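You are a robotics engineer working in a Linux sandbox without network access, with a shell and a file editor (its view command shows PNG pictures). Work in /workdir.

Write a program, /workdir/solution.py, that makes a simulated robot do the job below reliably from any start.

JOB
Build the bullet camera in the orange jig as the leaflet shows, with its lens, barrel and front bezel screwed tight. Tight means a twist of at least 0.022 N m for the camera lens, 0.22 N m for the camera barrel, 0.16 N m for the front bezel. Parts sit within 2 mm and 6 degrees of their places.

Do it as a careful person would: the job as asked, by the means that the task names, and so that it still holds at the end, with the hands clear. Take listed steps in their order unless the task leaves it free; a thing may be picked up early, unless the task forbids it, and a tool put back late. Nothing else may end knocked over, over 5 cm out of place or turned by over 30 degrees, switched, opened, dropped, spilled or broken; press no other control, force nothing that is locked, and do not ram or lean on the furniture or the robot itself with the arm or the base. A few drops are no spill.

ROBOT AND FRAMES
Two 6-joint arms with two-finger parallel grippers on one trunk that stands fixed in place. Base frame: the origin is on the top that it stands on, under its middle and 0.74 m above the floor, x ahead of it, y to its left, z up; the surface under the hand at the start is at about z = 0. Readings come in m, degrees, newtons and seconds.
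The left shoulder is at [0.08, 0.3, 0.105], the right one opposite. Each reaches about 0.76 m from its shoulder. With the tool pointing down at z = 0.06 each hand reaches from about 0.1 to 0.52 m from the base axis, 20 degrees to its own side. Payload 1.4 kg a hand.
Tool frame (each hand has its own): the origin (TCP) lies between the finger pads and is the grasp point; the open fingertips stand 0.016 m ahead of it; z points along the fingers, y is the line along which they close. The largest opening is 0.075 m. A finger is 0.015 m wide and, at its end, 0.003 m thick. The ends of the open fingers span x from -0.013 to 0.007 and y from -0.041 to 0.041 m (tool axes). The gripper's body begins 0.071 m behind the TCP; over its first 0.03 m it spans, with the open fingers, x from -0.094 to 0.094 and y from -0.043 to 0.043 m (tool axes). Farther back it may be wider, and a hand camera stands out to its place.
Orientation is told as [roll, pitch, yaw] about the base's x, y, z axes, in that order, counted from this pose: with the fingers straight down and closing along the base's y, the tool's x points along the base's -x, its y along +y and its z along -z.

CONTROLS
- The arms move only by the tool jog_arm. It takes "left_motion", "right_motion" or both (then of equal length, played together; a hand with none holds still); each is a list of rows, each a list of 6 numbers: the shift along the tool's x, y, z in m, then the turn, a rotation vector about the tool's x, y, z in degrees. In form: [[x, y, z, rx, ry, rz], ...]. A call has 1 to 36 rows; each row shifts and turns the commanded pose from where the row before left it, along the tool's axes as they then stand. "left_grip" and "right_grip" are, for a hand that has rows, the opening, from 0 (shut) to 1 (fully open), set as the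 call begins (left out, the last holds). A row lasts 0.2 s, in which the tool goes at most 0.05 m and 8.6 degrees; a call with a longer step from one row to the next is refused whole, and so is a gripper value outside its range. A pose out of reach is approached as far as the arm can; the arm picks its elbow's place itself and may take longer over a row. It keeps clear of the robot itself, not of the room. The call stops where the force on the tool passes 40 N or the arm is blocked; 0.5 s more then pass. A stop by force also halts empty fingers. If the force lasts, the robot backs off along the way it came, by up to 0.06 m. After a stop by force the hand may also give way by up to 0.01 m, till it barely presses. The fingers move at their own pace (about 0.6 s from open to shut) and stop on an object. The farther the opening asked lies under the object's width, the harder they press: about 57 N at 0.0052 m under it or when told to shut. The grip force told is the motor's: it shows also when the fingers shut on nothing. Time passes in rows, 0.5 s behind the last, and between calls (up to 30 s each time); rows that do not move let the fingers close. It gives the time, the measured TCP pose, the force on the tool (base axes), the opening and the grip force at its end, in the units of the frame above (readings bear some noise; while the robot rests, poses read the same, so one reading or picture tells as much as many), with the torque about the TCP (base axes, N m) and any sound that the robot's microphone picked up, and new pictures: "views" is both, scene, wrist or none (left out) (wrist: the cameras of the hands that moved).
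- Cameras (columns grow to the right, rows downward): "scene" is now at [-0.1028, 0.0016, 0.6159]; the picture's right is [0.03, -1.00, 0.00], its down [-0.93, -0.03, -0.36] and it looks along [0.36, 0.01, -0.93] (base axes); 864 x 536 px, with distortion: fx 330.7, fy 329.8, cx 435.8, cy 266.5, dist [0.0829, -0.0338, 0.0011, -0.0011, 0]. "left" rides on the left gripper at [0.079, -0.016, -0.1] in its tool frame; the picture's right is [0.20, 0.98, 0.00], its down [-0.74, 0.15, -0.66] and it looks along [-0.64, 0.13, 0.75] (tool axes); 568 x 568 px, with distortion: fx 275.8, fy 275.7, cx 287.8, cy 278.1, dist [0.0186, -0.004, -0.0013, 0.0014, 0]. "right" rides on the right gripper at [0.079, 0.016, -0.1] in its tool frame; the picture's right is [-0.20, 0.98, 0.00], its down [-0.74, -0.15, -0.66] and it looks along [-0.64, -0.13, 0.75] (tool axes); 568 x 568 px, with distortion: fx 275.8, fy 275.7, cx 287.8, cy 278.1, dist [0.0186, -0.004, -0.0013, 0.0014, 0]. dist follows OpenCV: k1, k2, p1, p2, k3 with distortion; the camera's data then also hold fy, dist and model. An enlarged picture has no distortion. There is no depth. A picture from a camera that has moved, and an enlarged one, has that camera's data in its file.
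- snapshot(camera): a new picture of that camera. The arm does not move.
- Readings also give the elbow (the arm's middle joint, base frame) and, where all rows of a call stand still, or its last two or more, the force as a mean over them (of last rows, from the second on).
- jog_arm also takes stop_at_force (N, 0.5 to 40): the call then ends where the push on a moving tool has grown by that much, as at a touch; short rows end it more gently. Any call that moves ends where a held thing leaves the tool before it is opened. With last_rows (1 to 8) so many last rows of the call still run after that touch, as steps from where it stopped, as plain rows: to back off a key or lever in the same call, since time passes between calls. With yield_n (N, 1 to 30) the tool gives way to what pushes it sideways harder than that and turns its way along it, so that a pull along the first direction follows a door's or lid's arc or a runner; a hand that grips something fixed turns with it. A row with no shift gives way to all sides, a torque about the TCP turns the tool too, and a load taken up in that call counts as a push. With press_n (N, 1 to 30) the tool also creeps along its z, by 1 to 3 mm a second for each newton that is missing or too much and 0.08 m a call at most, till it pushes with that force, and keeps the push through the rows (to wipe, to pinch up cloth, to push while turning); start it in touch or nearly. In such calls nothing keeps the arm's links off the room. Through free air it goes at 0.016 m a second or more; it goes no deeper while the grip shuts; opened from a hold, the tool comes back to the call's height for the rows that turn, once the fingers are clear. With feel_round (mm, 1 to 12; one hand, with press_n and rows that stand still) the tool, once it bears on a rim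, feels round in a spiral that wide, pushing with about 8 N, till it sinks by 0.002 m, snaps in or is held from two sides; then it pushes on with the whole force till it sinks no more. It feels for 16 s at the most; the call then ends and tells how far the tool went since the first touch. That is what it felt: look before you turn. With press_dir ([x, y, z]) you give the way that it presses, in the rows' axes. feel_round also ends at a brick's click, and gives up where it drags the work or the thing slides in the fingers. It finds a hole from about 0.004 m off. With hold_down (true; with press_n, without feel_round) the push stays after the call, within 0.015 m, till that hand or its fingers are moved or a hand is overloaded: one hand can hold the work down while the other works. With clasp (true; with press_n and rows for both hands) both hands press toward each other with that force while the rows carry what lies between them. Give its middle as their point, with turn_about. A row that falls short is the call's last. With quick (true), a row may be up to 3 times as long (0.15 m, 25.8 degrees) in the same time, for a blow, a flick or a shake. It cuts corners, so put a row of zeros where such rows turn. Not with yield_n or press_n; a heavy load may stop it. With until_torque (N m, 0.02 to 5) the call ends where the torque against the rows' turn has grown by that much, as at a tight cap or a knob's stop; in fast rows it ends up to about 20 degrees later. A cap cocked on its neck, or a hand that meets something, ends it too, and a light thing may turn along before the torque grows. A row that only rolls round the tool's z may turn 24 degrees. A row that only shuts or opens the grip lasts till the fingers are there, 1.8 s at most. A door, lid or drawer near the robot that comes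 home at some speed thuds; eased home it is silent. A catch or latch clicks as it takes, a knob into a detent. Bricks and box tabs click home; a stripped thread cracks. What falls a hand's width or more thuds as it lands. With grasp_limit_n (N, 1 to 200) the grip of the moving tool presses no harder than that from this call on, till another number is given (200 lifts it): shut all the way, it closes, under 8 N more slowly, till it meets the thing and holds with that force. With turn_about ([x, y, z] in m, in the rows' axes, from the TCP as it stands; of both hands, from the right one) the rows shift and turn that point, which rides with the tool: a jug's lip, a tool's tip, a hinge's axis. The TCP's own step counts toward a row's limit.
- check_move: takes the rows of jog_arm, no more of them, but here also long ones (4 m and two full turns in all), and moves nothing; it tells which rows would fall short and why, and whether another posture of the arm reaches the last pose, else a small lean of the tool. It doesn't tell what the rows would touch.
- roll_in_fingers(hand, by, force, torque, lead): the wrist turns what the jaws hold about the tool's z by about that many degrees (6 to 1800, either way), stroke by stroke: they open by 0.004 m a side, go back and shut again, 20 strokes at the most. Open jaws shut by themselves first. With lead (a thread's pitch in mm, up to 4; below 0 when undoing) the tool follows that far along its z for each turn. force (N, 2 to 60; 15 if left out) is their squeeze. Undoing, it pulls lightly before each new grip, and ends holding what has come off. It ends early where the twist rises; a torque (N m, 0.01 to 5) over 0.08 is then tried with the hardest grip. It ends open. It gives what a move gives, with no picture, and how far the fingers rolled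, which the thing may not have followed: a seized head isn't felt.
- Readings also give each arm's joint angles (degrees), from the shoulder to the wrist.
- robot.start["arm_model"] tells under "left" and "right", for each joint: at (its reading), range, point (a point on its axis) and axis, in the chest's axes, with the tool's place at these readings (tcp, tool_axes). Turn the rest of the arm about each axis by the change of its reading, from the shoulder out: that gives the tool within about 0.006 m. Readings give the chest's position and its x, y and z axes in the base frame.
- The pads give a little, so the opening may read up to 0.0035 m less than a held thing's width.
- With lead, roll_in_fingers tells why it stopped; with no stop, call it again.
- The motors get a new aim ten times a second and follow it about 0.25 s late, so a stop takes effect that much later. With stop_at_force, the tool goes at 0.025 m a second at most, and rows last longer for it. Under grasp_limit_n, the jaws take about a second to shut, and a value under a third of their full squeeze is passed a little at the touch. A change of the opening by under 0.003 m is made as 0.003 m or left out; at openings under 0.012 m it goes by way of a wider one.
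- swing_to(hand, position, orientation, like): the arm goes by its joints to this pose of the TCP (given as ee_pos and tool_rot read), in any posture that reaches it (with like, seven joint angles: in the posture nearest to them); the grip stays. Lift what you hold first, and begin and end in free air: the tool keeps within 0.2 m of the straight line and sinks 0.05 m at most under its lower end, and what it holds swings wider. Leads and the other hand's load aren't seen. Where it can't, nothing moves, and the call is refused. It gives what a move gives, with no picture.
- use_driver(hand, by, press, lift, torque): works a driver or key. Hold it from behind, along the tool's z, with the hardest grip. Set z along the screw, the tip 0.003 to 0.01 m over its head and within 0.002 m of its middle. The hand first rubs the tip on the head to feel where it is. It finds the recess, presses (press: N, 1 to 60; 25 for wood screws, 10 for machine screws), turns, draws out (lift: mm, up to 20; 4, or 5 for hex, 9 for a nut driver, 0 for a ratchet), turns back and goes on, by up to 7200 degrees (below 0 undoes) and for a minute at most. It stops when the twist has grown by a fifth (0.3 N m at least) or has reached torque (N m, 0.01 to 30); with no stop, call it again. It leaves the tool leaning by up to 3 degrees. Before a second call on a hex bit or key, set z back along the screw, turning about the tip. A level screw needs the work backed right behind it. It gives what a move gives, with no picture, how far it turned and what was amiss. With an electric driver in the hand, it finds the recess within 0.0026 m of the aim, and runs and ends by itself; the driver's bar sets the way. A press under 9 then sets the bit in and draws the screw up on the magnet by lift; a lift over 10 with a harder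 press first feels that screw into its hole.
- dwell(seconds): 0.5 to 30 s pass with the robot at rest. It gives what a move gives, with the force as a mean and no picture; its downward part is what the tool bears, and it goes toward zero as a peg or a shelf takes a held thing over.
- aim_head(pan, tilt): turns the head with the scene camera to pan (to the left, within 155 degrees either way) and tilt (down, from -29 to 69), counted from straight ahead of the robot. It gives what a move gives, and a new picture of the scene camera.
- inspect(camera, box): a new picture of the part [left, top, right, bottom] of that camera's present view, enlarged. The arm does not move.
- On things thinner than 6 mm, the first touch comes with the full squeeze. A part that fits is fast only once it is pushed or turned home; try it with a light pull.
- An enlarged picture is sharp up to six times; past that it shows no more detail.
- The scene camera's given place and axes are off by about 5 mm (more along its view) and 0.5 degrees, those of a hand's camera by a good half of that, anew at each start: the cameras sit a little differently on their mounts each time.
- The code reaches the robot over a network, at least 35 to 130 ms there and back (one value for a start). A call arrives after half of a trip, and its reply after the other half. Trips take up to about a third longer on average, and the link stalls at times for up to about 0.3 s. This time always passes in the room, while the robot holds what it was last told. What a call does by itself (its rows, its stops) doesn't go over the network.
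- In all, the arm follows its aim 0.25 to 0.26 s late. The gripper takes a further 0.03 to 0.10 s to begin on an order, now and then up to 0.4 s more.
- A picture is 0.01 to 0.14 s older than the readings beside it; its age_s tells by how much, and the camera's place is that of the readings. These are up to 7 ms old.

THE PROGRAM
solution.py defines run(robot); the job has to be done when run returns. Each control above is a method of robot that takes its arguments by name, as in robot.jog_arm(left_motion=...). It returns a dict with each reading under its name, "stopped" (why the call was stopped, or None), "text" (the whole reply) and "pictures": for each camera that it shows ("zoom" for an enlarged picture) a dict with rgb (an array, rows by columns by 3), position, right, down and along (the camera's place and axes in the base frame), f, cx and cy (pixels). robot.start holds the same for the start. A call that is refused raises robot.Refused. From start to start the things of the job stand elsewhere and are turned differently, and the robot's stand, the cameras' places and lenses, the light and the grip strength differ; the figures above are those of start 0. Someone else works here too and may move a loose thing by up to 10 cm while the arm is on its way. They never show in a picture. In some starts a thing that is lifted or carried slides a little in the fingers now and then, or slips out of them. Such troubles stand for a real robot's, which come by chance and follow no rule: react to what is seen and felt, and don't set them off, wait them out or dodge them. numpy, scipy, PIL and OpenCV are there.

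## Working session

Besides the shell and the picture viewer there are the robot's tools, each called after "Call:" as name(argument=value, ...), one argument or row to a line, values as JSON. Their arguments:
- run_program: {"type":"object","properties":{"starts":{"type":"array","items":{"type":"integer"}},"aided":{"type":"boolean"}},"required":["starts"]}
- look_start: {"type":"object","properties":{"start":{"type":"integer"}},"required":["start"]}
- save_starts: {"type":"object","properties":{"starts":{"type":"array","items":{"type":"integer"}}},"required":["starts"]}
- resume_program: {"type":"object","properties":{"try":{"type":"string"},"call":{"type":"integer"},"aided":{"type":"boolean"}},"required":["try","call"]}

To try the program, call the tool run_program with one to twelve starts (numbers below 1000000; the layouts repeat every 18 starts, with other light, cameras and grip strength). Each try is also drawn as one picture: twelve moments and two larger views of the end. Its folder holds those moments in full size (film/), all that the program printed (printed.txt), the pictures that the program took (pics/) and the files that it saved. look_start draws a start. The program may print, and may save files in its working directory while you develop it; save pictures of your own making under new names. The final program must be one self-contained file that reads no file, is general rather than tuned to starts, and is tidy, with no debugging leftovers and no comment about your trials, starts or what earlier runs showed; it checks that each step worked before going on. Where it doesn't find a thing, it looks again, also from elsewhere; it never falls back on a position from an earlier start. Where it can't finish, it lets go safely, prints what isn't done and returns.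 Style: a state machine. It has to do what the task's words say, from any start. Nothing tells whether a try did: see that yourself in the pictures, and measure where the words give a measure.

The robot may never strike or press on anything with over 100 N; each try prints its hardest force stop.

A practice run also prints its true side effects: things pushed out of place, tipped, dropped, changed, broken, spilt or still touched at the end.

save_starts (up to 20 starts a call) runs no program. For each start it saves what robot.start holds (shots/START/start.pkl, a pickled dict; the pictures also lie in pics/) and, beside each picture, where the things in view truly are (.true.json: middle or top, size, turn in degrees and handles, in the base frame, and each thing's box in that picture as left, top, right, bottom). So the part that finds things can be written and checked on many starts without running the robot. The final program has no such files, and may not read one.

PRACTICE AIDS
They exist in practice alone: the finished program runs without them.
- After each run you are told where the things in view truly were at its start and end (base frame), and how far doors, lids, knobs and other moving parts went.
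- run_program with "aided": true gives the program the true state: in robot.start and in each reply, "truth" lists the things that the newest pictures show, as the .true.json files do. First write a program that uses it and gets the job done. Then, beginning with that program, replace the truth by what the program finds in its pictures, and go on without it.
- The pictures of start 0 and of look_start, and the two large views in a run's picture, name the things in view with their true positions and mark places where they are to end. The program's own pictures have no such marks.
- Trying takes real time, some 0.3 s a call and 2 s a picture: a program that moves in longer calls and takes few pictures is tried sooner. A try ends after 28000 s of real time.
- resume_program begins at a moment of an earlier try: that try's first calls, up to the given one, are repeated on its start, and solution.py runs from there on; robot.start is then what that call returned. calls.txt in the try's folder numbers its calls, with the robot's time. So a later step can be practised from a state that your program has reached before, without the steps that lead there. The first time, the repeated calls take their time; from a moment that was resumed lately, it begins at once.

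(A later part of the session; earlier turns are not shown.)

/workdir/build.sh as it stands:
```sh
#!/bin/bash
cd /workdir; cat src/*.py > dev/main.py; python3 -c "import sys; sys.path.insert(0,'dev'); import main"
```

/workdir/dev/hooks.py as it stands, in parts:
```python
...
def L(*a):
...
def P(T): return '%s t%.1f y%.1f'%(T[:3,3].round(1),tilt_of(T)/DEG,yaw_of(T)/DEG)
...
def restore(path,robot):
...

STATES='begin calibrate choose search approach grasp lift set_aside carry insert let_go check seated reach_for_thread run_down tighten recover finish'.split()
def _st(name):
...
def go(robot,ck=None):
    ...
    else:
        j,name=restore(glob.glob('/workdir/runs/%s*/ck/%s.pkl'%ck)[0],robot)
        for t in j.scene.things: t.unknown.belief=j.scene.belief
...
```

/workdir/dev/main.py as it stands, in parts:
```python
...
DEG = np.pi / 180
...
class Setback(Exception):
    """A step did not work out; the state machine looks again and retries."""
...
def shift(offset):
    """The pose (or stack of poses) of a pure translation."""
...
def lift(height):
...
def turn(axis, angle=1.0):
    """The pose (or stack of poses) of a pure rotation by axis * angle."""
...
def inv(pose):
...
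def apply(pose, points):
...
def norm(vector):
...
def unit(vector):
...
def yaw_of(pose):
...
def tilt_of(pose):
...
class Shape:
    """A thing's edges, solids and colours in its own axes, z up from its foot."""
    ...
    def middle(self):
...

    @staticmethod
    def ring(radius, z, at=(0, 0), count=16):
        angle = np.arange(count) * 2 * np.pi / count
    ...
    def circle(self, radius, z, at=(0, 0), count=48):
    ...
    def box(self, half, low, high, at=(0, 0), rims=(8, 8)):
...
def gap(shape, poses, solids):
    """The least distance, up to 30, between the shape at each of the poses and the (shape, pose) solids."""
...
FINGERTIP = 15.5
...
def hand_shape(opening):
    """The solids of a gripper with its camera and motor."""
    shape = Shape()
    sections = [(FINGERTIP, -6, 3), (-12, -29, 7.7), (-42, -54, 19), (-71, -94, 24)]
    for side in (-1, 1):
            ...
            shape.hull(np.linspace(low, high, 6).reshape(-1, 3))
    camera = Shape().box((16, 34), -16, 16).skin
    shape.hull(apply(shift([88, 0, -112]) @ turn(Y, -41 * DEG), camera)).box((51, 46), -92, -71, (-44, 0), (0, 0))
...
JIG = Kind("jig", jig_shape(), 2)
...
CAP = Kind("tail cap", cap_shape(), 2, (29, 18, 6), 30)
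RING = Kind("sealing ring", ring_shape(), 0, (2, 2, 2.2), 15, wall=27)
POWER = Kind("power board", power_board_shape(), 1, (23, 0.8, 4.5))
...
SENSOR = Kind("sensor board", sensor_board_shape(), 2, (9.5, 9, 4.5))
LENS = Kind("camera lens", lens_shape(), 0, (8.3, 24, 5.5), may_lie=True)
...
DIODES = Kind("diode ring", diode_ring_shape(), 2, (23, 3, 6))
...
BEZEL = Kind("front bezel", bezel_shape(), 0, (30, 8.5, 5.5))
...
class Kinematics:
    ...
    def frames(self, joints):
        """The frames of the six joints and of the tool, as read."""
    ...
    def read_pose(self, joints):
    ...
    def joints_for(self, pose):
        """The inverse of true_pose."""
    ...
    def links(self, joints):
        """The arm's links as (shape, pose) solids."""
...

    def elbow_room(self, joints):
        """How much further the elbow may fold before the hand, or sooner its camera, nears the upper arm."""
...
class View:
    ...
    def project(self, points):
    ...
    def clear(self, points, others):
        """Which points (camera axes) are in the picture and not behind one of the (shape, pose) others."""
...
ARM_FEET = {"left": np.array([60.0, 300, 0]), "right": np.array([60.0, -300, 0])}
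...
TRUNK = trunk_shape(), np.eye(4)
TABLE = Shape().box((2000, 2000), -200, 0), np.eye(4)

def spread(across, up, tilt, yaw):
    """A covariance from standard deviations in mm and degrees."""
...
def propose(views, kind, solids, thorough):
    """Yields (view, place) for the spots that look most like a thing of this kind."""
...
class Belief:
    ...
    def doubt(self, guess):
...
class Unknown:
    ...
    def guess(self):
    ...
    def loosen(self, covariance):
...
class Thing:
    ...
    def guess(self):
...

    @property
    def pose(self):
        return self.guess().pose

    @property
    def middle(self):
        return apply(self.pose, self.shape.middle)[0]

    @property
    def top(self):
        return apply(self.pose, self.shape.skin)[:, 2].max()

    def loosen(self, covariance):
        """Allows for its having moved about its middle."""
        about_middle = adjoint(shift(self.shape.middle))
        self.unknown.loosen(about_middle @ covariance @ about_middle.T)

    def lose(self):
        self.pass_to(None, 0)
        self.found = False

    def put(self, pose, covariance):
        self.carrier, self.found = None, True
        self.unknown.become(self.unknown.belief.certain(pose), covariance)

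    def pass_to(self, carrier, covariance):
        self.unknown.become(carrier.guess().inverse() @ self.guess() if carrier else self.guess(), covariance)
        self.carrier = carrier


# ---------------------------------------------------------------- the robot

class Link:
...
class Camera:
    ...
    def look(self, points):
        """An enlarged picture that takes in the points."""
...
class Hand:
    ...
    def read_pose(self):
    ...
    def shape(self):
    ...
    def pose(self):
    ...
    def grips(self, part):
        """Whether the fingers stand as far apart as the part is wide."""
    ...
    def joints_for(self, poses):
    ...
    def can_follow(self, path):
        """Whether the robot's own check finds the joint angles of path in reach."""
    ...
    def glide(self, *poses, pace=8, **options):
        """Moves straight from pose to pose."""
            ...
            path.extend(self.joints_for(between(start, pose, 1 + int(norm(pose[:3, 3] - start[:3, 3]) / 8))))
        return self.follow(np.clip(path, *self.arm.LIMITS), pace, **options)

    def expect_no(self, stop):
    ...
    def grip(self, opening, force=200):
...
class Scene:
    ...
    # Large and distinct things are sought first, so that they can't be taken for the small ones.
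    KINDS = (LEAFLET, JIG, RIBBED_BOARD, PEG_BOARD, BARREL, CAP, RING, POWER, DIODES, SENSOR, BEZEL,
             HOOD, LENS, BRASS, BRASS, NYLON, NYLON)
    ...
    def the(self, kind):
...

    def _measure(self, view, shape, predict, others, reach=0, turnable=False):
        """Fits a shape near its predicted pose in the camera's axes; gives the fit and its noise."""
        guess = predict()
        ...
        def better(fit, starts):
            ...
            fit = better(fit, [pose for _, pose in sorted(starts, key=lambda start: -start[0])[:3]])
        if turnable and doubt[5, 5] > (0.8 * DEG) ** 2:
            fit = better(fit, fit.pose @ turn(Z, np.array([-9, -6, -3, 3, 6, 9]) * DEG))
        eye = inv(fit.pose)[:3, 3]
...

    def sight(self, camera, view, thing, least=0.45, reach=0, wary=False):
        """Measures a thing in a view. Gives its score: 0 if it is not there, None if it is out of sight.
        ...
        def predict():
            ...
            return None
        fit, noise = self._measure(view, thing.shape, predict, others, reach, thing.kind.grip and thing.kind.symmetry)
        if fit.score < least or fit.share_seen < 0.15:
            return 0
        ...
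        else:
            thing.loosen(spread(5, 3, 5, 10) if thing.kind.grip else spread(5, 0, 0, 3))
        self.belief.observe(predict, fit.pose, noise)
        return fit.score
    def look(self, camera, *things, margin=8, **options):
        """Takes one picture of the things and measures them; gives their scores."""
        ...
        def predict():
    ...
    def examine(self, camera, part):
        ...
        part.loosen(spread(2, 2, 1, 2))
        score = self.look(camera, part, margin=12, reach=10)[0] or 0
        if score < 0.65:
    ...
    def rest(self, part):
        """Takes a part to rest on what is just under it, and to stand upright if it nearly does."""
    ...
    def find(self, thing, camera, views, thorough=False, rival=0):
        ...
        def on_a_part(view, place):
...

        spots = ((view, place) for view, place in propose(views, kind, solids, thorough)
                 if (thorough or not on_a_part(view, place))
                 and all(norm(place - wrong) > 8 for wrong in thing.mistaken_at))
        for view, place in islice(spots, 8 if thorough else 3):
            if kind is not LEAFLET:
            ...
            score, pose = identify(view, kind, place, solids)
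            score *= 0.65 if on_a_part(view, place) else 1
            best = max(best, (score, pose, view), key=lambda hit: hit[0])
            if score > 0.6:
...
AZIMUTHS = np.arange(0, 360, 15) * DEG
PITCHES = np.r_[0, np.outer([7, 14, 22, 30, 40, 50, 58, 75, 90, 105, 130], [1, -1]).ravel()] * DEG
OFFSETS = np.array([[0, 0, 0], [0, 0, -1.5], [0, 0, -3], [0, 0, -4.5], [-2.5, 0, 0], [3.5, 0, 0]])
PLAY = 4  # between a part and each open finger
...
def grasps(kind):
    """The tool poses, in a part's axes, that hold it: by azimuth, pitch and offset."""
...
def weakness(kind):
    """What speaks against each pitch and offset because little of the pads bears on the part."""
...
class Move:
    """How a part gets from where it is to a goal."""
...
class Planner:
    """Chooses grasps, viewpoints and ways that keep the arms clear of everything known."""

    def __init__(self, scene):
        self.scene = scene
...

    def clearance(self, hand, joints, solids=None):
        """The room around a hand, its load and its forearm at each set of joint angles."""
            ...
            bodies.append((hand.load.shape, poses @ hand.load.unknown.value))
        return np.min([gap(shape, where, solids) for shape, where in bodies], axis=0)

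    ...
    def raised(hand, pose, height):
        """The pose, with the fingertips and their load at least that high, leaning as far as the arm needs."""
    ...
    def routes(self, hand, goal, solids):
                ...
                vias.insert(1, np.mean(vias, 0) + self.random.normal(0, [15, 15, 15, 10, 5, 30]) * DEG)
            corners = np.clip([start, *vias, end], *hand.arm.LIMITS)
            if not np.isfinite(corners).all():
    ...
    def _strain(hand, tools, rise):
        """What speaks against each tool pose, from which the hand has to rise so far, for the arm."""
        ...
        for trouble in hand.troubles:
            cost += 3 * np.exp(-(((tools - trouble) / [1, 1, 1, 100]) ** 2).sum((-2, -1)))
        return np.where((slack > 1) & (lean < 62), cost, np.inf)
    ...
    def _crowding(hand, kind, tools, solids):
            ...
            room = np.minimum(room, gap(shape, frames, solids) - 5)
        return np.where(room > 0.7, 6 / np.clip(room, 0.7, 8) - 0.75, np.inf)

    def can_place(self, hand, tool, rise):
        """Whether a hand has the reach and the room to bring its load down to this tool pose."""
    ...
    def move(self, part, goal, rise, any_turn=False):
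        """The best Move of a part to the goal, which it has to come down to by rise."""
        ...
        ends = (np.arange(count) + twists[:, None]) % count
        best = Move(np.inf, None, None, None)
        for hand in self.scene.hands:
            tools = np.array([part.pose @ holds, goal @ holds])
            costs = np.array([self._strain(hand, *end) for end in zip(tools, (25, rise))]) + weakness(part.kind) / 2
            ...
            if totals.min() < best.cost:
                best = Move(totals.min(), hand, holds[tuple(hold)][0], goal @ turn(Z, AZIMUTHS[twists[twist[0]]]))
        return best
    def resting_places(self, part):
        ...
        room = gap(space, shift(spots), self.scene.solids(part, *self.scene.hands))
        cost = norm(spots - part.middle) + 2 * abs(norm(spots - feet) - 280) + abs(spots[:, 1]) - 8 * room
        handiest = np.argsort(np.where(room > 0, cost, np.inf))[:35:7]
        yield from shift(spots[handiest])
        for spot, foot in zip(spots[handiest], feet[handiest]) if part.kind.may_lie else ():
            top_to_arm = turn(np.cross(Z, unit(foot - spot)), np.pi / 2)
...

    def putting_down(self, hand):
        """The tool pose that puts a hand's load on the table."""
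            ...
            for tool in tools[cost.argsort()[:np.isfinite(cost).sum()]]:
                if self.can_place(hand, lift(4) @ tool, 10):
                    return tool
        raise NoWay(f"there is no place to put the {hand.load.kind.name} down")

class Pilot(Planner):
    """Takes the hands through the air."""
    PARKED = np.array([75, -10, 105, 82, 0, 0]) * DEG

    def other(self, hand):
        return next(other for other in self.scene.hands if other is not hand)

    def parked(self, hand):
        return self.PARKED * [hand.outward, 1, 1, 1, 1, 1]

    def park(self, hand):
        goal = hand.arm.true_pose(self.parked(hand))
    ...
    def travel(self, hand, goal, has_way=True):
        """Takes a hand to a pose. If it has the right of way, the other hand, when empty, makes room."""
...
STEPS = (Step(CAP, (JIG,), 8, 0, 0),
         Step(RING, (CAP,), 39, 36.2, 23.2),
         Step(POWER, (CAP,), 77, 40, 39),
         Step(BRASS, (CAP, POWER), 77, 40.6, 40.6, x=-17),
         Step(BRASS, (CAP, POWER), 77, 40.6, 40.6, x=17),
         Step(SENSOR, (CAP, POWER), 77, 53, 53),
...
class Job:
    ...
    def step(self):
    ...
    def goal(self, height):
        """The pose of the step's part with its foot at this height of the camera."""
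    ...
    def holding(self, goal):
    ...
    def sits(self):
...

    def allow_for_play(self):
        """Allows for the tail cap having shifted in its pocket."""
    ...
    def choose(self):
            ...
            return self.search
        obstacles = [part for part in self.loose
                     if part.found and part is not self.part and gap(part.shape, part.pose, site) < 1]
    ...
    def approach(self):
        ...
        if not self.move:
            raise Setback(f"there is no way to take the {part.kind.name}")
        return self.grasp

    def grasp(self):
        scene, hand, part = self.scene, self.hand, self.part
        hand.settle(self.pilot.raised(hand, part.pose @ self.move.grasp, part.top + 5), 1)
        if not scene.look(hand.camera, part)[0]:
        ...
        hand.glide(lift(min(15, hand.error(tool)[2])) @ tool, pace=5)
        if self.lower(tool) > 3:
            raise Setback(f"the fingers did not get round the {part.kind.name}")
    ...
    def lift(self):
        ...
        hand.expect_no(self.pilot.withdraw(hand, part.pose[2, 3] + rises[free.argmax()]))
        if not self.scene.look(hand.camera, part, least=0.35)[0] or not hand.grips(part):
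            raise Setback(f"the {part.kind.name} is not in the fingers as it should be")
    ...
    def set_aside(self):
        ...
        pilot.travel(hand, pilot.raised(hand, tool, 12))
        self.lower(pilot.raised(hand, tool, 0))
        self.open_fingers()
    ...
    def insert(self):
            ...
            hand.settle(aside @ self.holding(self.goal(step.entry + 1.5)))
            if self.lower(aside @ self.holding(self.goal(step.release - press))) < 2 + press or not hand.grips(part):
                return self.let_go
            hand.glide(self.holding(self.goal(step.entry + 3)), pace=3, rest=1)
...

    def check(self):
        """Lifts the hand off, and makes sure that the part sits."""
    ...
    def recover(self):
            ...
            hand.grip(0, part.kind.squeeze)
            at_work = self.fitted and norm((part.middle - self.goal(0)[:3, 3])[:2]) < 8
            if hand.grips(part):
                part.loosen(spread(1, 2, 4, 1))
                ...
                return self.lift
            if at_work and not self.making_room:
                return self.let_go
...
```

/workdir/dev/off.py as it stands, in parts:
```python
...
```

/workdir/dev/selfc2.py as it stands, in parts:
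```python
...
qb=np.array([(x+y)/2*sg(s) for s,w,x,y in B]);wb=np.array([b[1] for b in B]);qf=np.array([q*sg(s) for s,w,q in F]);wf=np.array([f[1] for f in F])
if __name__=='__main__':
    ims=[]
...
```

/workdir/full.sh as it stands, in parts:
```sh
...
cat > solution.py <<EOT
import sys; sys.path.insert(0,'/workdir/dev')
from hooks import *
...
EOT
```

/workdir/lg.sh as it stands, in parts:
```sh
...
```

```bash
cd /workdir; cp -r src /tmp/src040; cat > /tmp/e1.py <<'EOF'
import sys; sys.path.insert(0,'/workdir')
from rep import *
# arm limits
cut('    def elbow_room(self, joints):',None,'''    @property
    def limits(self):
        """The joint angles that neither the controller nor the true end stops forbid."""
        return np.clip(self.LIMITS, *(0.98 * self.LIMITS - self.offset))

    def elbow_room(self, joints):
        """How much further the elbow may fold before the hand, or sooner its camera, nears the upper arm."""
        elbow, pitch, swing, roll = np.moveaxis(joints[..., 2:], -1, 0) / DEG
        camera_inward = np.exp(-((roll - 8 * np.sign(self.foot[1]) - 0.3 * swing) / 27) ** 2)
        return (176 - 15 * camera_inward - 0.45 * pitch - elbow) * DEG

    def shoulder_room(self, joints):
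        """About how much further the shoulder may lean back before the wrist nears the first joint's axis."""
        wrist = self.frames(joints * [0, 1, 1, 1, 0, 0])[..., 4, :3, 3] - self.foot
        return (wrist[..., 0] - 70) / 250

    def confine(self, path):
        """The path of joint angles, bent so that the arm keeps clear of itself between its ends."""
        path = np.clip(path, *self.limits)
        for joint, sense, room in (2, 1, self.elbow_room(path)), (1, -1, self.shoulder_room(path)):
            wanted = np.minimum(np.linspace(room[0], room[-1], len(path)), 4 * DEG)
            path[:, joint] += sense * np.minimum(room - wanted, 0)
        return path

    def slack(self, pose):
        """How far the joint nearest to its end is from it; below zero if out of reach."""
        joints = self.joints_for(pose)
        low, high = self.limits
        slack = np.min([np.minimum(joints - low, high - joints).min(-1), self.elbow_room(joints),
                        self.shoulder_room(np.nan_to_num(joints))], axis=0)
        return np.nan_to_num(slack, nan=-1)
''')
rep('np.clip(path, *self.arm.LIMITS)','np.clip(path, *self.arm.limits)')
rep('*hand.arm.LIMITS)','*hand.arm.limits)')
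# hand shape
rep('sections = [(FINGERTIP, -6, 3), (-12, -29, 7.7), (-42, -54, 19), (-71, -94, 24)]',
    'sections = [(FINGERTIP, -6, 3), (-12, -29, 7.7), (-36, -52, 17), (-50, -95, 21), (-71, -95, 24)]')
# bases
rep('''TABLE = Shape()''','''# The robot keeps its hands out of a box round each arm's foot and foot plate.
FOOT_BOXES = [(Shape().box((36, 100), 0, 67), shift(foot)) for foot in ARM_FEET.values()]
TABLE = Shape()''')
cut('''    PARKED = np.array([75''','    def park(self, hand):','\n')
rep('''    """Chooses grasps, viewpoints and ways that keep the arms clear of everything known."""
''','''    """Chooses grasps, viewpoints and ways that keep the arms clear of everything known."""
    PARKED = np.array([80, 18, 72, 78, 0, 0]) * DEG
''')
rep('''    def clearance(self, hand, joints''','''    def other(self, hand):
        return next(other for other in self.scene.hands if other is not hand)

    def parked(self, hand):
        return self.PARKED * [hand.outward, 1, 1, 1, 1, 1]

    def clearance(self, hand, joints''')
rep('''        return np.min([gap(shape, where, solids) for shape, where in bodies], axis=0)''',
'''        return np.min([gap(hand.shape, hand.arm.read_pose(joints), FOOT_BOXES),
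                       *(gap(shape, where, solids) for shape, where in bodies)], axis=0)''')
rep('cost += 3 * np.exp(-(((tools','cost += 5 * np.exp(-(((tools')
cut('''    @staticmethod
    def _crowding''','        return np.where(room > 0.7','''    def _crowding(self, hand, kind, tools, solids):
        """What speaks against each tool pose for lack of room, with the fingers open and shut."""
        joints, other = hand.arm.joints_for(tools), self.other(hand)
        opened, shut = (hand_shape(round(2 * (kind.grip[0] + play))) for play in (PLAY, 0))
        robot = FOOT_BOXES + other.arm.links(self.parked(other))
        room = np.min([gap(opened, tools, solids), gap(shut, tools, solids),
                       gap(opened, hand.arm.read_pose(joints), robot) - 6,
                       *(gap(shape, frames, solids) - 5 for shape, frames in hand.arm.links(joints)[1:])], axis=0)
''')
rep('''        cost = norm(spots - part.middle) + 2 * abs(norm(spots - feet) - 280) + abs(spots[:, 1]) - 8 * room
        handiest = np.argsort(np.where(room > 0, cost, np.inf))[:35:7]
''','''        cost = np.where(room > 0, norm(spots - part.middle) + abs(spots[:, 1]) - 8 * room, np.inf)
        handiest = [np.argsort(cost + 3 * abs(norm(spots - feet) - reach))[rank]
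                    for reach, rank in ((280, 0), (200, 0), (360, 0), (280, 20), (170, 10))]
''')
rep('''                if self.can_place(hand, lift(4) @ tool, 10):
                    return tool
''','''                clear = self.raised(hand, tool, 0)
                if clear[2, 3] < tool[2, 3] + 8 and self.can_place(hand, clear, 10):
                    return clear
''')
rep('self.lower(pilot.raised(hand, tool, 0))','self.lower(tool)')
rep('BARREL, CAP, RING, POWER, DIODES, SENSOR, BEZEL,','BARREL, CAP, RING, DIODES, BEZEL, POWER, SENSOR,')
# yaw sweep
rep('''    def _measure(self, view, shape, predict, others, reach=0, turnable=False):
        """Fits a shape near its predicted pose in the camera's axes; gives the fit and its noise."""''',
'''    def _measure(self, view, shape, predict, others, reach=0, turns=()):
        """Fits a shape near its predicted pose in the camera's axes, also turned by so many degrees.

        Gives the fit and its noise.
        """''')
rep('''        if turnable and doubt[5, 5] > (0.8 * DEG) ** 2:
            fit = better(fit, fit.pose @ turn(Z, np.array([-9, -6, -3, 3, 6, 9]) * DEG))''',
'''        if turns and doubt[5, 5] > (0.8 * DEG) ** 2:
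            fit = better(fit, fit.pose @ turn(Z, np.array(turns) * DEG))''')
rep('def sight(self, camera, view, thing, least=0.45, reach=0, wary=False):','def sight(self, camera, view, thing, least=0.45, reach=0, wary=False, any_turn=False):')
rep('''        fit, noise = self._measure(view, thing.shape, predict, others, reach, thing.kind.grip and thing.kind.symmetry)
''','''        turns = []
        if thing.kind.grip and thing.kind.symmetry:
            turns = [-9, -6, -3, 3, 6, 9, *range(12, any_turn * 360 // thing.kind.symmetry - 6, 6)]
        fit, noise = self._measure(view, thing.shape, predict, others, reach, turns)
''')
rep('''            thing.loosen(spread(5, 3, 5, 10) if thing.kind.grip else spread(5, 0, 0, 3))
''','''            thing.unknown.value[:] = thing.unknown.value @ turn(Z, yaw_of(inv(predict().pose) @ fit.pose))
            thing.loosen(spread(5, 3, 5, 10) if thing.kind.grip else spread(5, 0, 0, 3))
''')
rep('self.look(camera, part, margin=12, reach=10)','self.look(camera, part, margin=12, reach=10, any_turn=True)')
rep('if not self.scene.look(hand.camera, part, least=0.35)[0] or','if not self.scene.look(hand.camera, part, least=0.35, any_turn=True)[0] or')
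# insert threshold
rep('''            if self.lower(aside @ self.holding(self.goal(step.release - press))) < 2 + press or not hand.grips(part):
''','''            short = self.lower(aside @ self.holding(self.goal(step.release - press)))
            if short < (3 if step.thread else 3.7 + press) or not hand.grips(part):
''')
# descent check
rep('''            raise Setback(f"there is no way to take the {part.kind.name}")
        return self.grasp
''','''            raise Setback(f"there is no way to take the {part.kind.name}")
        descent = np.linspace(self.hand.aimed_joints, self.hand.joints_for(part.pose @ self.move.grasp), 5)
        if not self.hand.can_follow(descent):
            raise Setback(f"the {self.hand.side} arm does not get down to the {part.kind.name}")
        return self.grasp
''')
# ring
rep('''    def put(self, pose, covariance):
        self.carrier, self.found = None, True''','''    def put(self, pose, covariance, carrier=None):
        self.carrier, self.found = carrier, True''')
rep('''    def allow_for_play(self):''','''    def is_over_its_place(self):
        return self.part.kind is self.step.kind and norm((self.part.middle - self.goal(0)[:3, 3])[:2]) < 8

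    def allow_for_play(self):''')
rep('''            at_work = self.fitted and norm((part.middle - self.goal(0)[:3, 3])[:2]) < 8
''','')
rep('if at_work and not self.making_room:','if self.fitted and self.is_over_its_place() and not self.making_room:')
rep('''        obstacles = [part for part''','''        if self.part.kind is RING and self.is_over_its_place() and not self.sits():
            return self.centre_ring
        obstacles = [part for part''')
rep('''    def check(self):''','''    def centre_ring(self):
        """Frees a ring that hangs on the tail cap's neck, by a light pinch of the shoulder under it."""
        ring, cap, pilot = self.part, self.fitted[0], self.pilot

        def merit(choice):
            tools = lift([0, 15]) @ cap.pose @ choice[1]
            return min(*choice[0].arm.slack(tools), 2 * DEG) + abs(tools[0, :3, 1] @ ring.pose[:3, 2]) / 10

        hand, hold = max(product(self.scene.hands, lift(4) @ grasps(CAP)[:, :3, 0].reshape(-1, 4, 4)), key=merit)
        self.hand = hand
        pilot.travel(hand, pilot.raised(hand, cap.pose @ hold, cap.top + 8))
        hand.grip(hand.WIDEST)
        self.scene.look(hand.camera, cap, ring)
        hand.expect_no(hand.glide(lift(15) @ cap.pose @ hold, pace=5))
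        if self.lower(cap.pose @ hold) < 3:
            hand.grip(0, 6)
            hand.grip(hand.WIDEST)
            ring.put(lift(self.step.seat), spread(1, 3, 6, 1), cap)
        return self.check

    def check(self):''')
EOF
python3 /tmp/e1.py && ./build.sh && sed -i "s/let_go check seated/let_go centre_ring check seated/" dev/hooks.py
cat > /tmp/p.py <<'EOF'
import sys; sys.path.insert(0,'/workdir/dev')
from off import *
def first(run):
    for l in open('/workdir/runs/%s/log.txt'%run):
        if '== approach' in l: return ck(run+'/ck/'+l[1:l.index(']')])
if __name__=='__main__':
  for r in sys.argv[1:]:
    j=first(r);s=j.scene
    for h in s.hands: h.troubles=[]
    out=[];t0=time.time()
    for st in STEPS:
        j.part=p=next(t for t in j.loose if t.kind is st.kind);j.making_room=False
        s.rest(p)
        m=j.plan();d=lambda m:'%s%.0f/%.0f'%(m.hand.side[0],m.cost,180-tilt_of(m.grasp)/DEG) if m else 'NONE%s'%p.middle.round()
        t=st.kind.name.replace('camera ','')[:6]+' '+d(m)
        if not m:
            j.making_room=True;m2=j.plan();t+=' aside '+d(m2)+(str(m2.goal[:2,3]) if m2 else '')
        out.append(t)
        p.put(m.goal@lift(st.seat-st.release) if m else j.goal(st.seat),spread(1,1,1,1));j.fitted.append(p)
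    print(r,'%.0fs'%(time.time()-t0),'  '.join(out),flush=True)
EOF
(python3 /tmp/p.py 040_start18 040_start25 040_start20 &  python3 /tmp/p.py 040_start4 040_start8 040_start31; wait)
```

```text
040_start4 40s tail c r2/0  sealin l7/0  power  l6/0  brass  r7/0  brass  r4/0  sensor r2/7  lens r1/0  nylon  r4/0  nylon  r6/0  diode  l3/7  lens h r2/0  barrel r2/0  front  r3/0
040_start18 49s tail c r1/0  sealin l7/7  power  r3/0  brass  r4/0  brass  r6/0  sensor NONE[111. 182.  12.] aside l4/7[110.  20.]  lens NONE[ 304. -361.    8.] aside NONE[ 304. -361.    8.]  nylon  r4/0  nylon  r6/0  diode  r2/0  lens h r2/0  barrel r1/0  front  r3/0
040_start8 67s tail c r1/0  sealin l12/14  power  r3/0  brass  r3/0  brass  r5/0  sensor r2/0  lens r1/0  nylon  NONE[ 144. -214.    7.] aside NONE[ 144. -214.    7.]  nylon  r5/0  diode  r3/0  lens h r2/0  barrel r1/0  front  r3/0
040_start31 48s tail c l1/0  sealin l5/0  power  l4/0  brass  r3/0  brass  r7/14  sensor l3/7  lens NONE[ 178. -196.   11.] aside r4/90[144.34  20.64]  nylon  r5/0  nylon  r9/14  diode  l3/7  lens h r2/0  barrel r2/7  front  r3/0
040_start25 164s tail c r1/0  sealin l6/0  power  l3/0  brass  r4/0  brass  l5/0  sensor r10/40  lens NONE[ 166. -211.    8.] aside r3/90[128.45 -10.4 ]  nylon  r5/0  nylon  NONE[228.  28.  15.] aside NONE[228.  28.  15.]  diode  l2/0  lens h l2/0  barrel r2/7  front  l3/0
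040_start20 124s tail c r2/0  sealin l5/0  power  l3/0  brass  r5/7  brass  l5/0  sensor NONE[305.  47.  24.] aside NONE[305.  47.  24.]  lens r2/0  nylon  r5/7  nylon  l6/0  diode  l2/0  lens h r3/0  barrel r2/7  front  l3/0
```

```bash
cd /workdir; cat > /tmp/q.py <<'EOF'
import sys; sys.path.insert(0,'/tmp')
from p import *
def why(j,p):
    s=j.scene;P=j.pilot
    print(p.kind.name,p.middle.round(),'tilt',round(tilt_of(p.pose)/DEG),p.pose[:3,2],[(t.kind.name,t.middle.round()) for t in s.things if t is not p and gap(p.shape,p.pose,[(t.shape,t.pose)])<30 or norm(t.middle-p.middle)<110])
    solids=s.solids(p,*s.hands)+[TABLE];T=p.pose@grasps(p.kind)
    for h in s.hands:
        h.troubles=[]
        c=P._strain(h,T,25)+weakness(p.kind)/2;k=np.isfinite(c)
        if not k.any(): print(h.side,'none');continue
        q=h.arm.joints_for(T[k]);o=P.other(h);sh=hand_shape(round(2*(p.kind.grip[0]+PLAY)))
        g1=gap(sh,T[k],solids);g2=gap(sh,h.arm.read_pose(q),FOOT_BOXES+o.arm.links(P.parked(o)))-6
        g3=np.min([gap(a,b,solids)-5 for a,b in h.arm.links(q)[1:]],0)
        I=np.argwhere(k);m=np.min([g1,g2,g3],0)
        print(h.side,k.sum(),(g1>.7).sum(),(g2>.7).sum(),(m>.7).sum())
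        for i in np.argsort(-m)[:4]: print('   az %d pitch %d off %d'%(AZIMUTHS[I[i,0]]/DEG+.1,round(PITCHES[I[i,1]]/DEG),I[i,2]),'g %.1f %.1f %.1f c %.1f'%(g1[i],g2[i],g3[i],c[k][i]),(q[i]/DEG).round())
if __name__=='__main__':
  j=first('040_start18');why(j,j.scene.the(LENS))
  j=first('040_start8');why(j,min((t for t in j.loose if t.kind is NYLON),key=lambda t:t.middle[0]))
  j=first('040_start4');[why(j,t) for t in j.loose if t.kind is BRASS]
EOF
python3 /tmp/q.py
```

```text
camera lens [ 303. -362.    8.] tilt 90 [ 0.99 -0.12 -0.  ] [('peg board', array([ 244., -294.,    7.])), ('camera barrel', array([ 382., -409.,   33.])), ('camera lens', array([ 303., -362.,    8.]))]
left 42 0 42 0
   az 45 pitch 105 off 3 g -4.4 24.0 25.0 c 6.0 [-71.  67.  43.  22.   5. 106.]
   az 45 pitch 105 off 2 g -5.4 24.0 25.0 c 5.2 [-71.  67.  43.  22.   5. 106.]
   az 30 pitch 90 off 3 g -5.6 24.0 25.0 c 6.9 [-65.  62.  62.  -1.  29. 105.]
   az 225 pitch -130 off 3 g -6.3 7.7 25.0 c 5.7 [-71.  65.  48.  11. -18. -72.]
right 164 9 164 9
   az 270 pitch -105 off 3 g 5.6 24.0 25.0 c 2.7 [-17.  -5. 133.  35.  -4.  -7.]
   az 270 pitch -105 off 2 g 4.1 24.0 25.0 c 2.0 [-17.  -5. 133.  34.  -4.  -7.]
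   az 270 pitch -105 off 1 g 2.7 24.0 25.0 c 1.5 [-17.  -4. 133.  34.  -4.  -7.]
   az 255 pitch -90 off 3 g 2.1 24.0 25.0 c 2.7 [ -6.  10. 120.  48.  13.   4.]
nylon spacer [ 139. -209.   19.] tilt 4 [ 0.01 -0.08  1.  ] [('nylon spacer', array([ 144., -214.,    7.])), ('nylon spacer', array([ 139., -209.,   19.]))]
left 308 167 110 9
   az 30 pitch 30 off 3 g 2.8 10.5 25.0 c 5.0 [-69.  58.  48.  74.  28. -98.]
   az 240 pitch -40 off 3 g 2.4 7.6 25.0 c 4.5 [-76.  39.  75.  38.  26.  38.]
   az 30 pitch 40 off 3 g 1.9 15.6 25.0 c 5.3 [-66.  57.  54.  68.  38. -96.]
   az 225 pitch -40 off 3 g 1.7 9.5 25.0 c 4.7 [-75.  47.  62.  53.  33.  55.]
right 239 91 221 74
   az 0 pitch 7 off 3 g 4.6 21.8 25.0 c 3.6 [ 26. -19. 143.  62.  -9.  24.]
   az 345 pitch 7 off 3 g 4.5 21.5 25.0 c 3.8 [ 20. -21. 145.  62. -10.  34.]
   az 15 pitch 14 off 3 g 4.1 21.0 25.0 c 4.0 [ 30.  -9. 138.  64.  -9.  13.]
   az 345 pitch 14 off 3 g 4.0 21.5 25.0 c 3.6 [ 17. -13. 143.  64. -13.  29.]
brass spacer [ 439. -117.    6.] tilt 1 [ 0.01 -0.01  1.  ] [('front bezel', array([ 372., -146.,    7.])), ('brass spacer', array([ 439., -117.,    6.])), ('brass spacer', array([ 431., -115.,   16.]))]
left 203 14 203 14
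   az 345 pitch -30 off 3 g 3.8 24.0 25.0 c 4.0 [-51.  56.  47.  51. -18. -34.]
   az 345 pitch -40 off 3 g 2.9 24.0 25.0 c 4.7 [-53.  46.  69.  30. -24. -33.]
   az 345 pitch -30 off 2 g 2.6 24.0 25.0 c 3.4 [-51.  56.  47.  51. -18. -34.]
   az 345 pitch -40 off 2 g 1.8 24.0 25.0 c 4.1 [-53.  46.  69.  30. -24. -33.]
right 922 96 922 96
   az 345 pitch 0 off 2 g 3.9 24.0 25.0 c 1.6 [23. 44. 67. 67.  1. 38.]
   az 345 pitch 0 off 1 g 3.9 24.0 25.0 c 1.0 [23. 44. 67. 67.  1. 38.]
   az 345 pitch 0 off 3 g 3.9 24.0 25.0 c 2.1 [23. 44. 67. 68.  1. 38.]
   az 345 pitch -7 off 3 g 3.8 24.0 25.0 c 2.5 [25. 38. 77. 59.  5. 40.]
brass spacer [ 431. -115.   16.] tilt 0 [0. 0. 1.] [('front bezel', array([ 372., -146.,    7.])), ('brass spacer', array([ 439., -117.,    6.])), ('brass spacer', array([ 431., -115.,   16.]))]
left 227 76 227 76
   az 75 pitch -40 off 3 g 7.0 24.0 25.0 c 4.8 [-54.  43.  72.  30. -25. -34.]
   az 75 pitch -30 off 3 g 6.8 24.0 25.0 c 4.1 [-52.  52.  52.  49. -18. -35.]
   az 75 pitch -40 off 2 g 6.1 24.0 25.0 c 4.2 [-54.  43.  72.  30. -25. -34.]
   az 60 pitch -30 off 3 g 6.0 24.0 25.0 c 4.0 [-51.  49.  59.  42. -11. -20.]
right 920 477 920 476
   az 75 pitch -40 off 3 g 7.0 24.0 25.0 c 4.9 [ 36.  15. 114.  21.  31.  44.]
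   az 75 pitch -30 off 3 g 6.8 24.0 25.0 c 4.1 [ 33.  20. 104.  32.  23.  44.]
   az 75 pitch -22 off 3 g 6.5 24.0 25.0 c 3.6 [30. 24. 96. 42. 16. 43.]
   az 75 pitch -14 off 3 g 6.4 24.0 25.0 c 3.0 [27. 30. 87. 51. 10. 42.]
```

```bash
cd /workdir; cat > /tmp/e2.py <<'EOF'
import sys; sys.path.insert(0,'/workdir')
from rep import *
rep('''        spots = ((view, place) for view, place in propose(views, kind, solids, thorough)
                 if (thorough or not on_a_part(view, place))
                 and all(norm(place - wrong) > 8 for wrong in thing.mistaken_at))
''','''        def is_new(view, place):
            twins = [other.middle for other in self.things if other.found and other.kind is kind and other is not thing]
            sight = unit(place - view.pose[:3, 3])
            return all(norm(np.cross(sight, place - known)) > 7 for known in twins + thing.mistaken_at)

        spots = (spot for spot in propose(views, kind, solids, thorough)
                 if is_new(*spot) and (thorough or not on_a_part(*spot)))
''')
rep('''            score *= 0.65 if on_a_part(view, place) else 1
''','''            if not score or not is_new(view, apply(pose, thing.shape.middle)[0]):
                continue
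            score *= 0.65 if on_a_part(view, place) else 1
''')
EOF
python3 /tmp/e2.py; ./build.sh; cat > /tmp/q2.py <<'EOF'
import sys; sys.path.insert(0,'/tmp')
from p import *
j=first('040_start18');s=j.scene;p=s.the(LENS)
for t in s.things: t.found=t is p
for h in s.hands: h.troubles=[]
for spot in [(140,-20,0),(250,-60,0),(260,-200,0)][int(sys.argv[1])::2]:
  spot=np.array(spot,float);out=[]
  for a in range(0,360,30):
    d=apply(turn(Z,a*DEG),unit(ARM_FEET['right']-spot))[0]
    p.put(shift(spot+8.3*Z)@turn(np.cross(Z,d),np.pi/2)@shift(-p.shape.middle),spread(1,1,1,1))
    m=j.pilot.move(p,shift([270,0,0]),10,True)
    out.append('%d:'%a+('%s%.0f/%.0f'%(m.hand.side[0],m.cost,np.arctan2(m.grasp[2,0],-m.grasp[2,2])/DEG) if m.hand else '-'))
  print(spot,*out)
EOF
python3 /tmp/q2.py 0 & python3 /tmp/q2.py 1; wait
```

```text
[250. -60.   0.] 0:- 30:- 60:- 90:- 120:- 150:- 180:- 210:- 240:- 270:- 300:- 330:-
[140. -20.   0.] 0:r12/40 30:r12/40 60:r13/40 90:- 120:- 150:l13/40 180:l12/40 210:l12/40 240:- 270:- 300:- 330:-
[ 260. -200.    0.] 0:- 30:- 60:r14/40 90:- 120:- 150:- 180:- 210:l14/40 240:l14/40 270:l14/40 300:l14/40 330:-
```

```bash
cd /workdir; cat > solution.py <<'EOF'
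import sys; sys.path.insert(0,'/workdir/dev')
from hooks import *
@guarded
def run(robot):
    j,name=restore(glob.glob('/workdir/runs/040_start31/ck/%s.pkl'%CK)[0],robot)
    s=j.scene;Lh,Rh=s.hands;P=j.pilot
    for t in j.scene.things: t.unknown.belief=j.scene.belief
    T=shift([300,-60,120])@turn(Y,np.pi-.2)
    P.travel(Rh,T);Rh.grip(16)
    TL=shift([300,120,200])@turn(Z,-80*DEG)@turn(Y,np.pi-45*DEG)
    L(Lh.arm.slack(TL)/DEG)
    P.travel(Lh,TL,has_way=False)
    for k,w in enumerate((16,66)):
        Rh.grip(w)
        v=Lh.camera.look(apply(Rh.pose,np.array([[-120,0,30.],[130,0,-150],[-120,0,-150],[130,0,30]])))
        im=cv2.resize((255*(np.clip(v.image[...,::-1],0,255)/255)**.5).astype(np.uint8),None,fx=1.5,fy=1.5)
        R=inv(Lh.camera.guess().pose)@Rh.pose
        for p in v.project(apply(R,Rh.shape.skin)): cv2.circle(im,tuple(int(x) for x in p*1.5),1,(0,255,0),-1)
        cv2.imwrite('side%d.png'%k,im)
EOF
n=$(grep -m1 "== approach" runs/040_start31/log.txt | sed 's/\[\([0-9]*\)\].*/\1/'); echo "CK=$n" >> solution.py; echo $n
```

```text
68
```

Call:
resume_program(
  try="040_start31",
  call=68,
  aided=true,
)

```text
start 31: the program ran to its end; ended at 110 s after 9 calls; force stops 0; side effects: none; picture: runs/042_start31/film.png
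truly, at the start (base frame, m): tail cap middle [0.172, 0.071, 0.039], turned 177.0 degrees; sealing ring middle [0.41, 0.233, 0.018], turned -91.0 degrees; power board middle [0.324, 0.147, 0.021], turned -91.0 degrees; sensor board middle [0.393, 0.059, 0.007], turned 98.0 degrees; diode ring middle [0.408, 0.145, 0.019], turned -91.0 degrees; lens hood middle [0.342, -0.01, 0.009], turned -118.0 degrees; brass spacer middle [0.55, -0.307, 0.006], turned -164.0 degrees; nylon spacer middle [0.4, -0.167, 0.007], turned 18.0 degrees; brass spacer middle [0.366, -0.142, 0.006], turned -79.0 degrees; nylon spacer middle [0.338, 0.065, 0.007], turned 17.0 degrees; camera lens middle [0.187, -0.189, 0.011], turned -170.0 degrees; camera barrel middle [0.415, -0.309, 0.033], turned 107.0 degrees; front bezel middle [0.318, -0.211, 0.007], turned -70.0 degrees; ribbed parts board middle [0.367, 0.19, 0.008], turned -91.0 degrees; output plug middle [0.31, 0.392, 0.019], turned -90.0 degrees; output plug middle [0.31, 0.434, 0.019], turned -90.0 degrees
truly, at the end (base frame, m): tail cap middle [0.172, 0.071, 0.039], turned 177.0 degrees; sealing ring middle [0.41, 0.233, 0.018], turned -91.0 degrees; power board middle [0.324, 0.147, 0.021], turned -91.0 degrees; sensor board middle [0.393, 0.059, 0.007], turned 98.0 degrees; diode ring middle [0.408, 0.145, 0.019], turned -91.0 degrees; lens hood middle [0.342, -0.01, 0.009], turned -118.0 degrees; brass spacer middle [0.55, -0.307, 0.006], turned -164.0 degrees; nylon spacer middle [0.4, -0.167, 0.007], turned 18.0 degrees; brass spacer middle [0.366, -0.142, 0.006], turned -79.0 degrees; nylon spacer middle [0.338, 0.065, 0.007], turned 17.0 degrees; camera lens middle [0.187, -0.189, 0.011], turned -170.0 degrees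; camera barrel middle [0.415, -0.309, 0.033], turned 107.0 degrees; front bezel middle [0.318, -0.211, 0.007], turned -70.0 degrees; peg board middle [0.177, -0.103, 0.008], turned -75.0 degrees; ribbed parts board middle [0.367, 0.19, 0.008], turned -91.0 degrees; leaflet middle [0.607, 0.056, 0.133], turned -93.0 degrees
```

```bash
cd /workdir; python3 mont.py 2 850 runs/042*/side0.png runs/042*/side1.png
```

```text
(no output)
```

View /tmp/m.png

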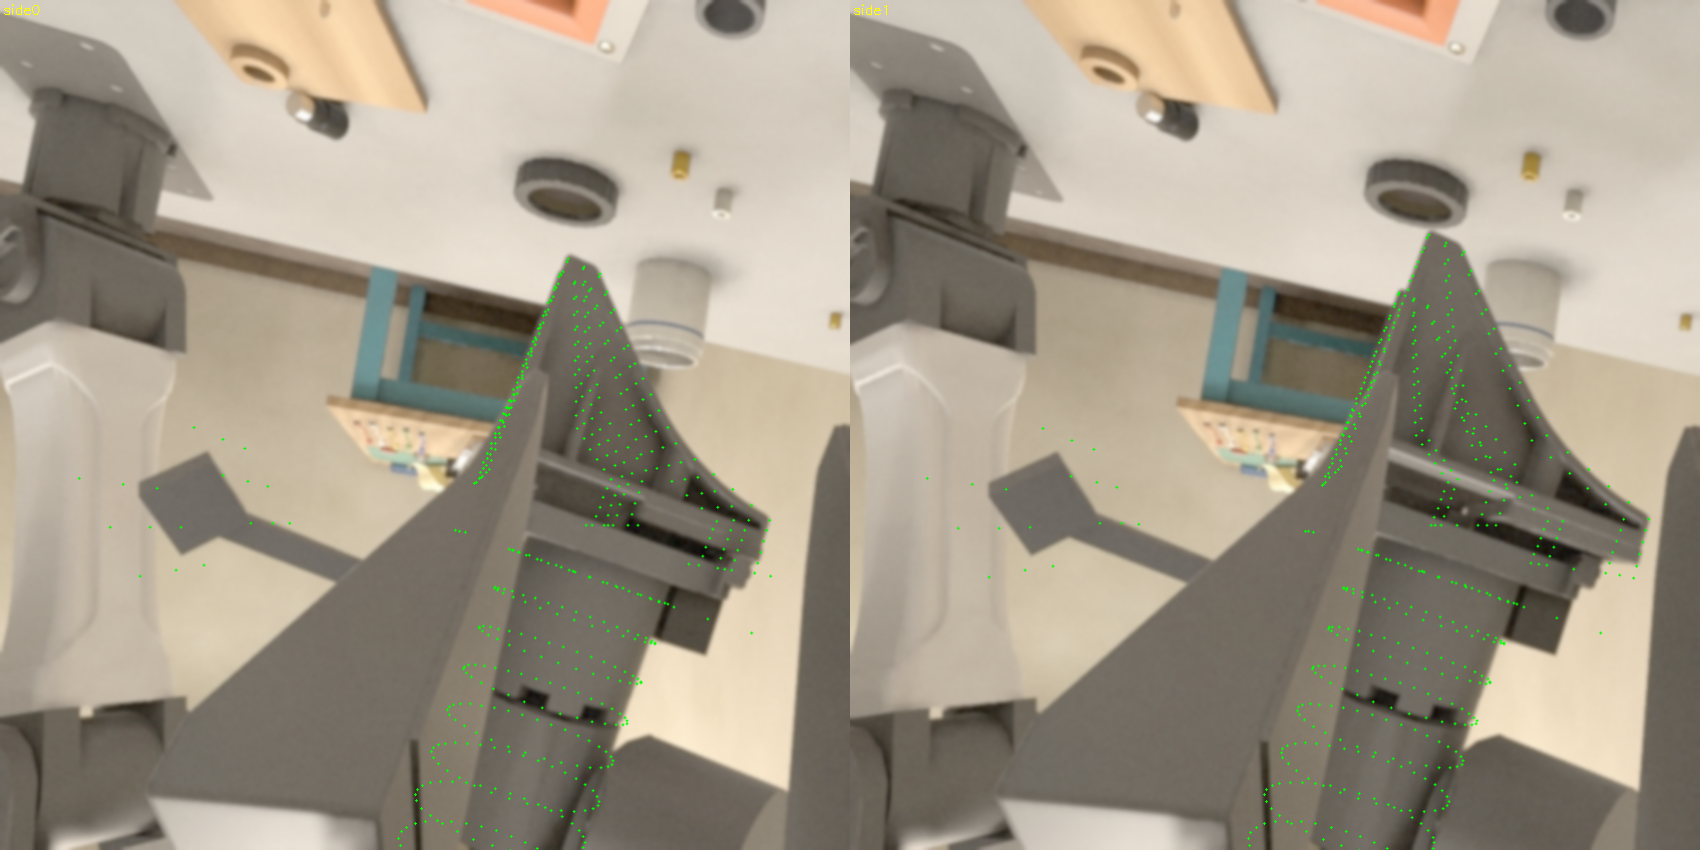

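```bash
cd /workdir; cat > /tmp/e3.py <<'EOF'
import sys; sys.path.insert(0,'/workdir')
from rep import *
rep('camera = Shape().box((16, 34), -16, 16).skin','camera = Shape().box((12.5, 32), -12.5, 12.5).skin')
rep('[7, 14, 22, 30, 40, 50, 58, 75, 90, 105, 130]','[7, 14, 22, 30, 40, 48, 56, 62, 75, 90, 105, 130]')
rep('''        best = Move(np.inf, None, None, None)
        for hand in self.scene.hands:
            tools = np.array([part.pose @ holds, goal @ holds])''','''        uphill = turn(Z, 0 if part.kind.symmetry else np.arctan2(part.pose[2, 1], part.pose[2, 0]))
        best = Move(np.inf, None, None, None)
        for hand in self.scene.hands:
            tools = np.array([part.pose @ uphill @ holds, goal @ holds])''')
rep('''                best = Move(totals.min(), hand, holds[tuple(hold)][0], goal @ turn(Z, AZIMUTHS[twists[twist[0]]]))''',
'''                best = Move(totals.min(), hand, uphill @ holds[tuple(hold)][0],
                            goal @ turn(Z, AZIMUTHS[twists[twist[0]]]) @ inv(uphill))''')
EOF
python3 /tmp/e3.py; ./build.sh; cat > /tmp/q2.py <<'EOF'
import sys; sys.path.insert(0,'/tmp')
from p import *
j=ck('040_start31/ck/329');s=j.scene;p=s.the(LENS);print(len(j.fitted),j.goal(0)[:3,3])
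for t in s.things: t.found=t is p or t in j.fitted or t.kind is JIG
for h in s.hands: h.troubles=[]
for spot in [(140,-20,0),(380,-60,0),(260,-200,0),(400,-250,0)][int(sys.argv[1])::2]:
  spot=np.array(spot,float)
  for goal,rise in (shift([140,-50,0]),10),(j.goal(63.2),8):
   out=[]
   for a in range(0,360,30):
    d=apply(turn(Z,a*DEG),unit(ARM_FEET['right']-spot))[0]
    p.put(shift(spot+8.3*Z)@turn(np.cross(Z,d),np.pi/2)@shift(-p.shape.middle),spread(1,1,1,1))
    m=j.pilot.move(p,goal,rise,True)
    out.append('%d:'%a+('%s%.0f/%.0f'%(m.hand.side[0],m.cost,np.arctan2(m.grasp[2,0],-m.grasp[2,2])/DEG) if m.hand else '-'))
   print(spot,rise,*out)
EOF
python3 /tmp/q2.py 0 & python3 /tmp/q2.py 1; wait; ./lg.sh 040_start31 190 | awk '/== approach 6/{f=1} f' | grep -v "jog" | head -24
```

```text
6 [268.72 -26.13  10.62]
[380. -60.   0.] 10 0:l11/-56 30:r12/40 60:r11/-56 90:r11/-56 120:- 150:- 180:- 210:l11/-56 240:l16/40 270:r15/40 300:r13/40 330:-
[380. -60.   0.] 8 0:l10/-62 30:r12/62 60:r10/-62 90:r10/-62 120:r19/-62 150:- 180:l18/-62 210:l10/-62 240:l12/62 270:l12/62 300:l12/48 330:r12/62
[ 400. -250.    0.] 10 0:r12/40 30:r12/40 60:r11/-56 90:r11/-56 120:- 150:- 180:- 210:- 240:- 270:r11/-56 300:r11/-56 330:r12/40
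[ 400. -250.    0.] 8 0:r12/62 30:r12/62 60:r10/-62 90:r10/-62 120:r18/-62 150:- 180:- 210:- 240:r18/-62 270:r10/-62 300:r10/-62 330:r12/62
6 [268.72 -26.13  10.62]
[140. -20.   0.] 10 0:r12/40 30:r12/40 60:r11/-56 90:- 120:- 150:l11/-56 180:l16/40 210:l16/40 240:- 270:- 300:- 330:-
[140. -20.   0.] 8 0:r12/62 30:r12/62 60:r10/-62 90:- 120:- 150:l10/-62 180:l12/62 210:l12/62 240:l12/62 270:- 300:- 330:r12/62
[ 260. -200.    0.] 10 0:- 30:- 60:r11/-56 90:r10/-56 120:r10/-56 150:- 180:- 210:l14/-56 240:- 270:l16/40 300:r11/-56 330:l11/-56
[ 260. -200.    0.] 8 0:- 30:r12/62 60:r10/-62 90:r10/-62 120:r10/-62 150:r10/-62 180:r11/-62 210:r10/-62 240:r10/-62 270:r10/-62 300:r10/-62 330:l10/-62
[329] == approach 6 camera lens r 875s [187. -189. 11.] t103 y-170.0
[329] plan camera lens 15.1 1.1s ('right', 'lean 58', '[-9. 17. 136. 61. -34. 38.]', '[39. -17. 140. 3. -31. -20.]')
[335] see r camera lens ok s0.80 v1.00 m0.7 [0.5 -0.4 -0.9] [170. -183.2 15.6] t102.9 y33.6 #157
[335] == grasp 6 camera lens r 889s [187. -189. 11.] t103 y-170.0
[336] settled [-0.5 -1.1 11.7] [-0.5 0.8 0.3] -0.15
[337] see r camera lens ok s0.77 v1.00 m0.6 [-0.1 0.3 -1.2] [170. -183.1 14.6] t102.7 y33.6 #158
[341] lower 11.0 errs [1.1 1.7 4.7]
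[341] SAY Setback: the fingers did not get round the camera lens.
[341] == recover 6 camera lens r 895s [187. -189. 11.] t103 y-170.0
[343] == choose 6 camera lens r 898s [187. -189. 11.] t103 y-170.0
[343] == approach 6 camera lens r 898s [187. -189. 11.] t103 y-170.0
[343] plan camera lens 14.4 4.3s ('right', 'lean 58', '[-7. 16. 138. 59. -34. 40.]', '[40. -16. 141. 1. -30. -19.]')
[347] see r camera lens ok s0.74 v1.00 m0.6 [0.1 0.4 -1.3] [170.2 -183.2 14.8] t102.2 y33.6 #159
[347] == grasp 6 camera lens r 906s [187. -189. 11.] t103 y-170.0
[348] settled [0.7 1.1 11.] [0.3 0.6 1.4] -0.09
[349] see r camera lens ok s0.77 v1.00 m0.8 [-0.1 0.2 -1.4] [170.1 -183.2 14.3] t102.4 y33.6 #160
[353] lower 10.8 errs [0.6 1.7 4.5]
[353] SAY Setback: the fingers did not get round the camera lens.
[353] == recover 6 camera lens r 913s [187. -189. 11.] t103 y-170.0
[355] == choose 6 camera lens r 916s [187. -189. 11.] t103 y-170.0
[355] == approach 6 camera lens r 916s [187. -189. 11.] t103 y-170.0
[355] plan camera lens 16.7 3.8s ('right', 'lean 58', '[-7. 16. 138. 59. -34. 40.]', '[40. -16. 141. 1. -30. -19.]')
[359] see r camera lens ok s0.76 v1.00 m0.6 [0. 0.4 -1.] [170.3 -183.4 14.5] t101.9 y33.6 #161
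[359] == grasp 6 camera lens r 925s [187. -189. 11.] t103 y-170.0
```

```bash
cd /workdir; cat > /tmp/e4.py <<'EOF'
import sys; sys.path.insert(0,'/workdir')
from rep import *
rep('48, 56, 62, 75','48, 56, 61, 75')
cut('''        for spot, foot in zip(spots[handiest]''','''    def putting_down''','''        for spot, swing in product(handiest, (60, -60, 0) if part.kind.may_lie else ()):
            topple = turn(np.cross(Z, unit(feet[spot] - spots[spot])), np.pi / 2) @ shift(-part.shape.middle)
            yield shift(spots[spot] + part.kind.grip[0] * Z) @ turn(Z, swing * DEG) @ topple

''')
EOF
python3 /tmp/e4.py; ./full.sh 040_start3/ 141; sed -i "s|'040_start3/'|'040_start3/../040_start3/../040_start[3]'|" solution.py; sed -i "s|glob.glob('/workdir/runs/%s\*/ck/%s.pkl'%ck)\[0\]|sorted(glob.glob('/workdir/runs/%s*/ck/%s.pkl'%ck),key=len)[0]|" dev/hooks.py; ./full.sh 040_start3 141; cat solution.py
```

```text
import sys; sys.path.insert(0,'/workdir/dev')
from hooks import *
@guarded
def run(robot): go(robot,('040_start3',141))
```

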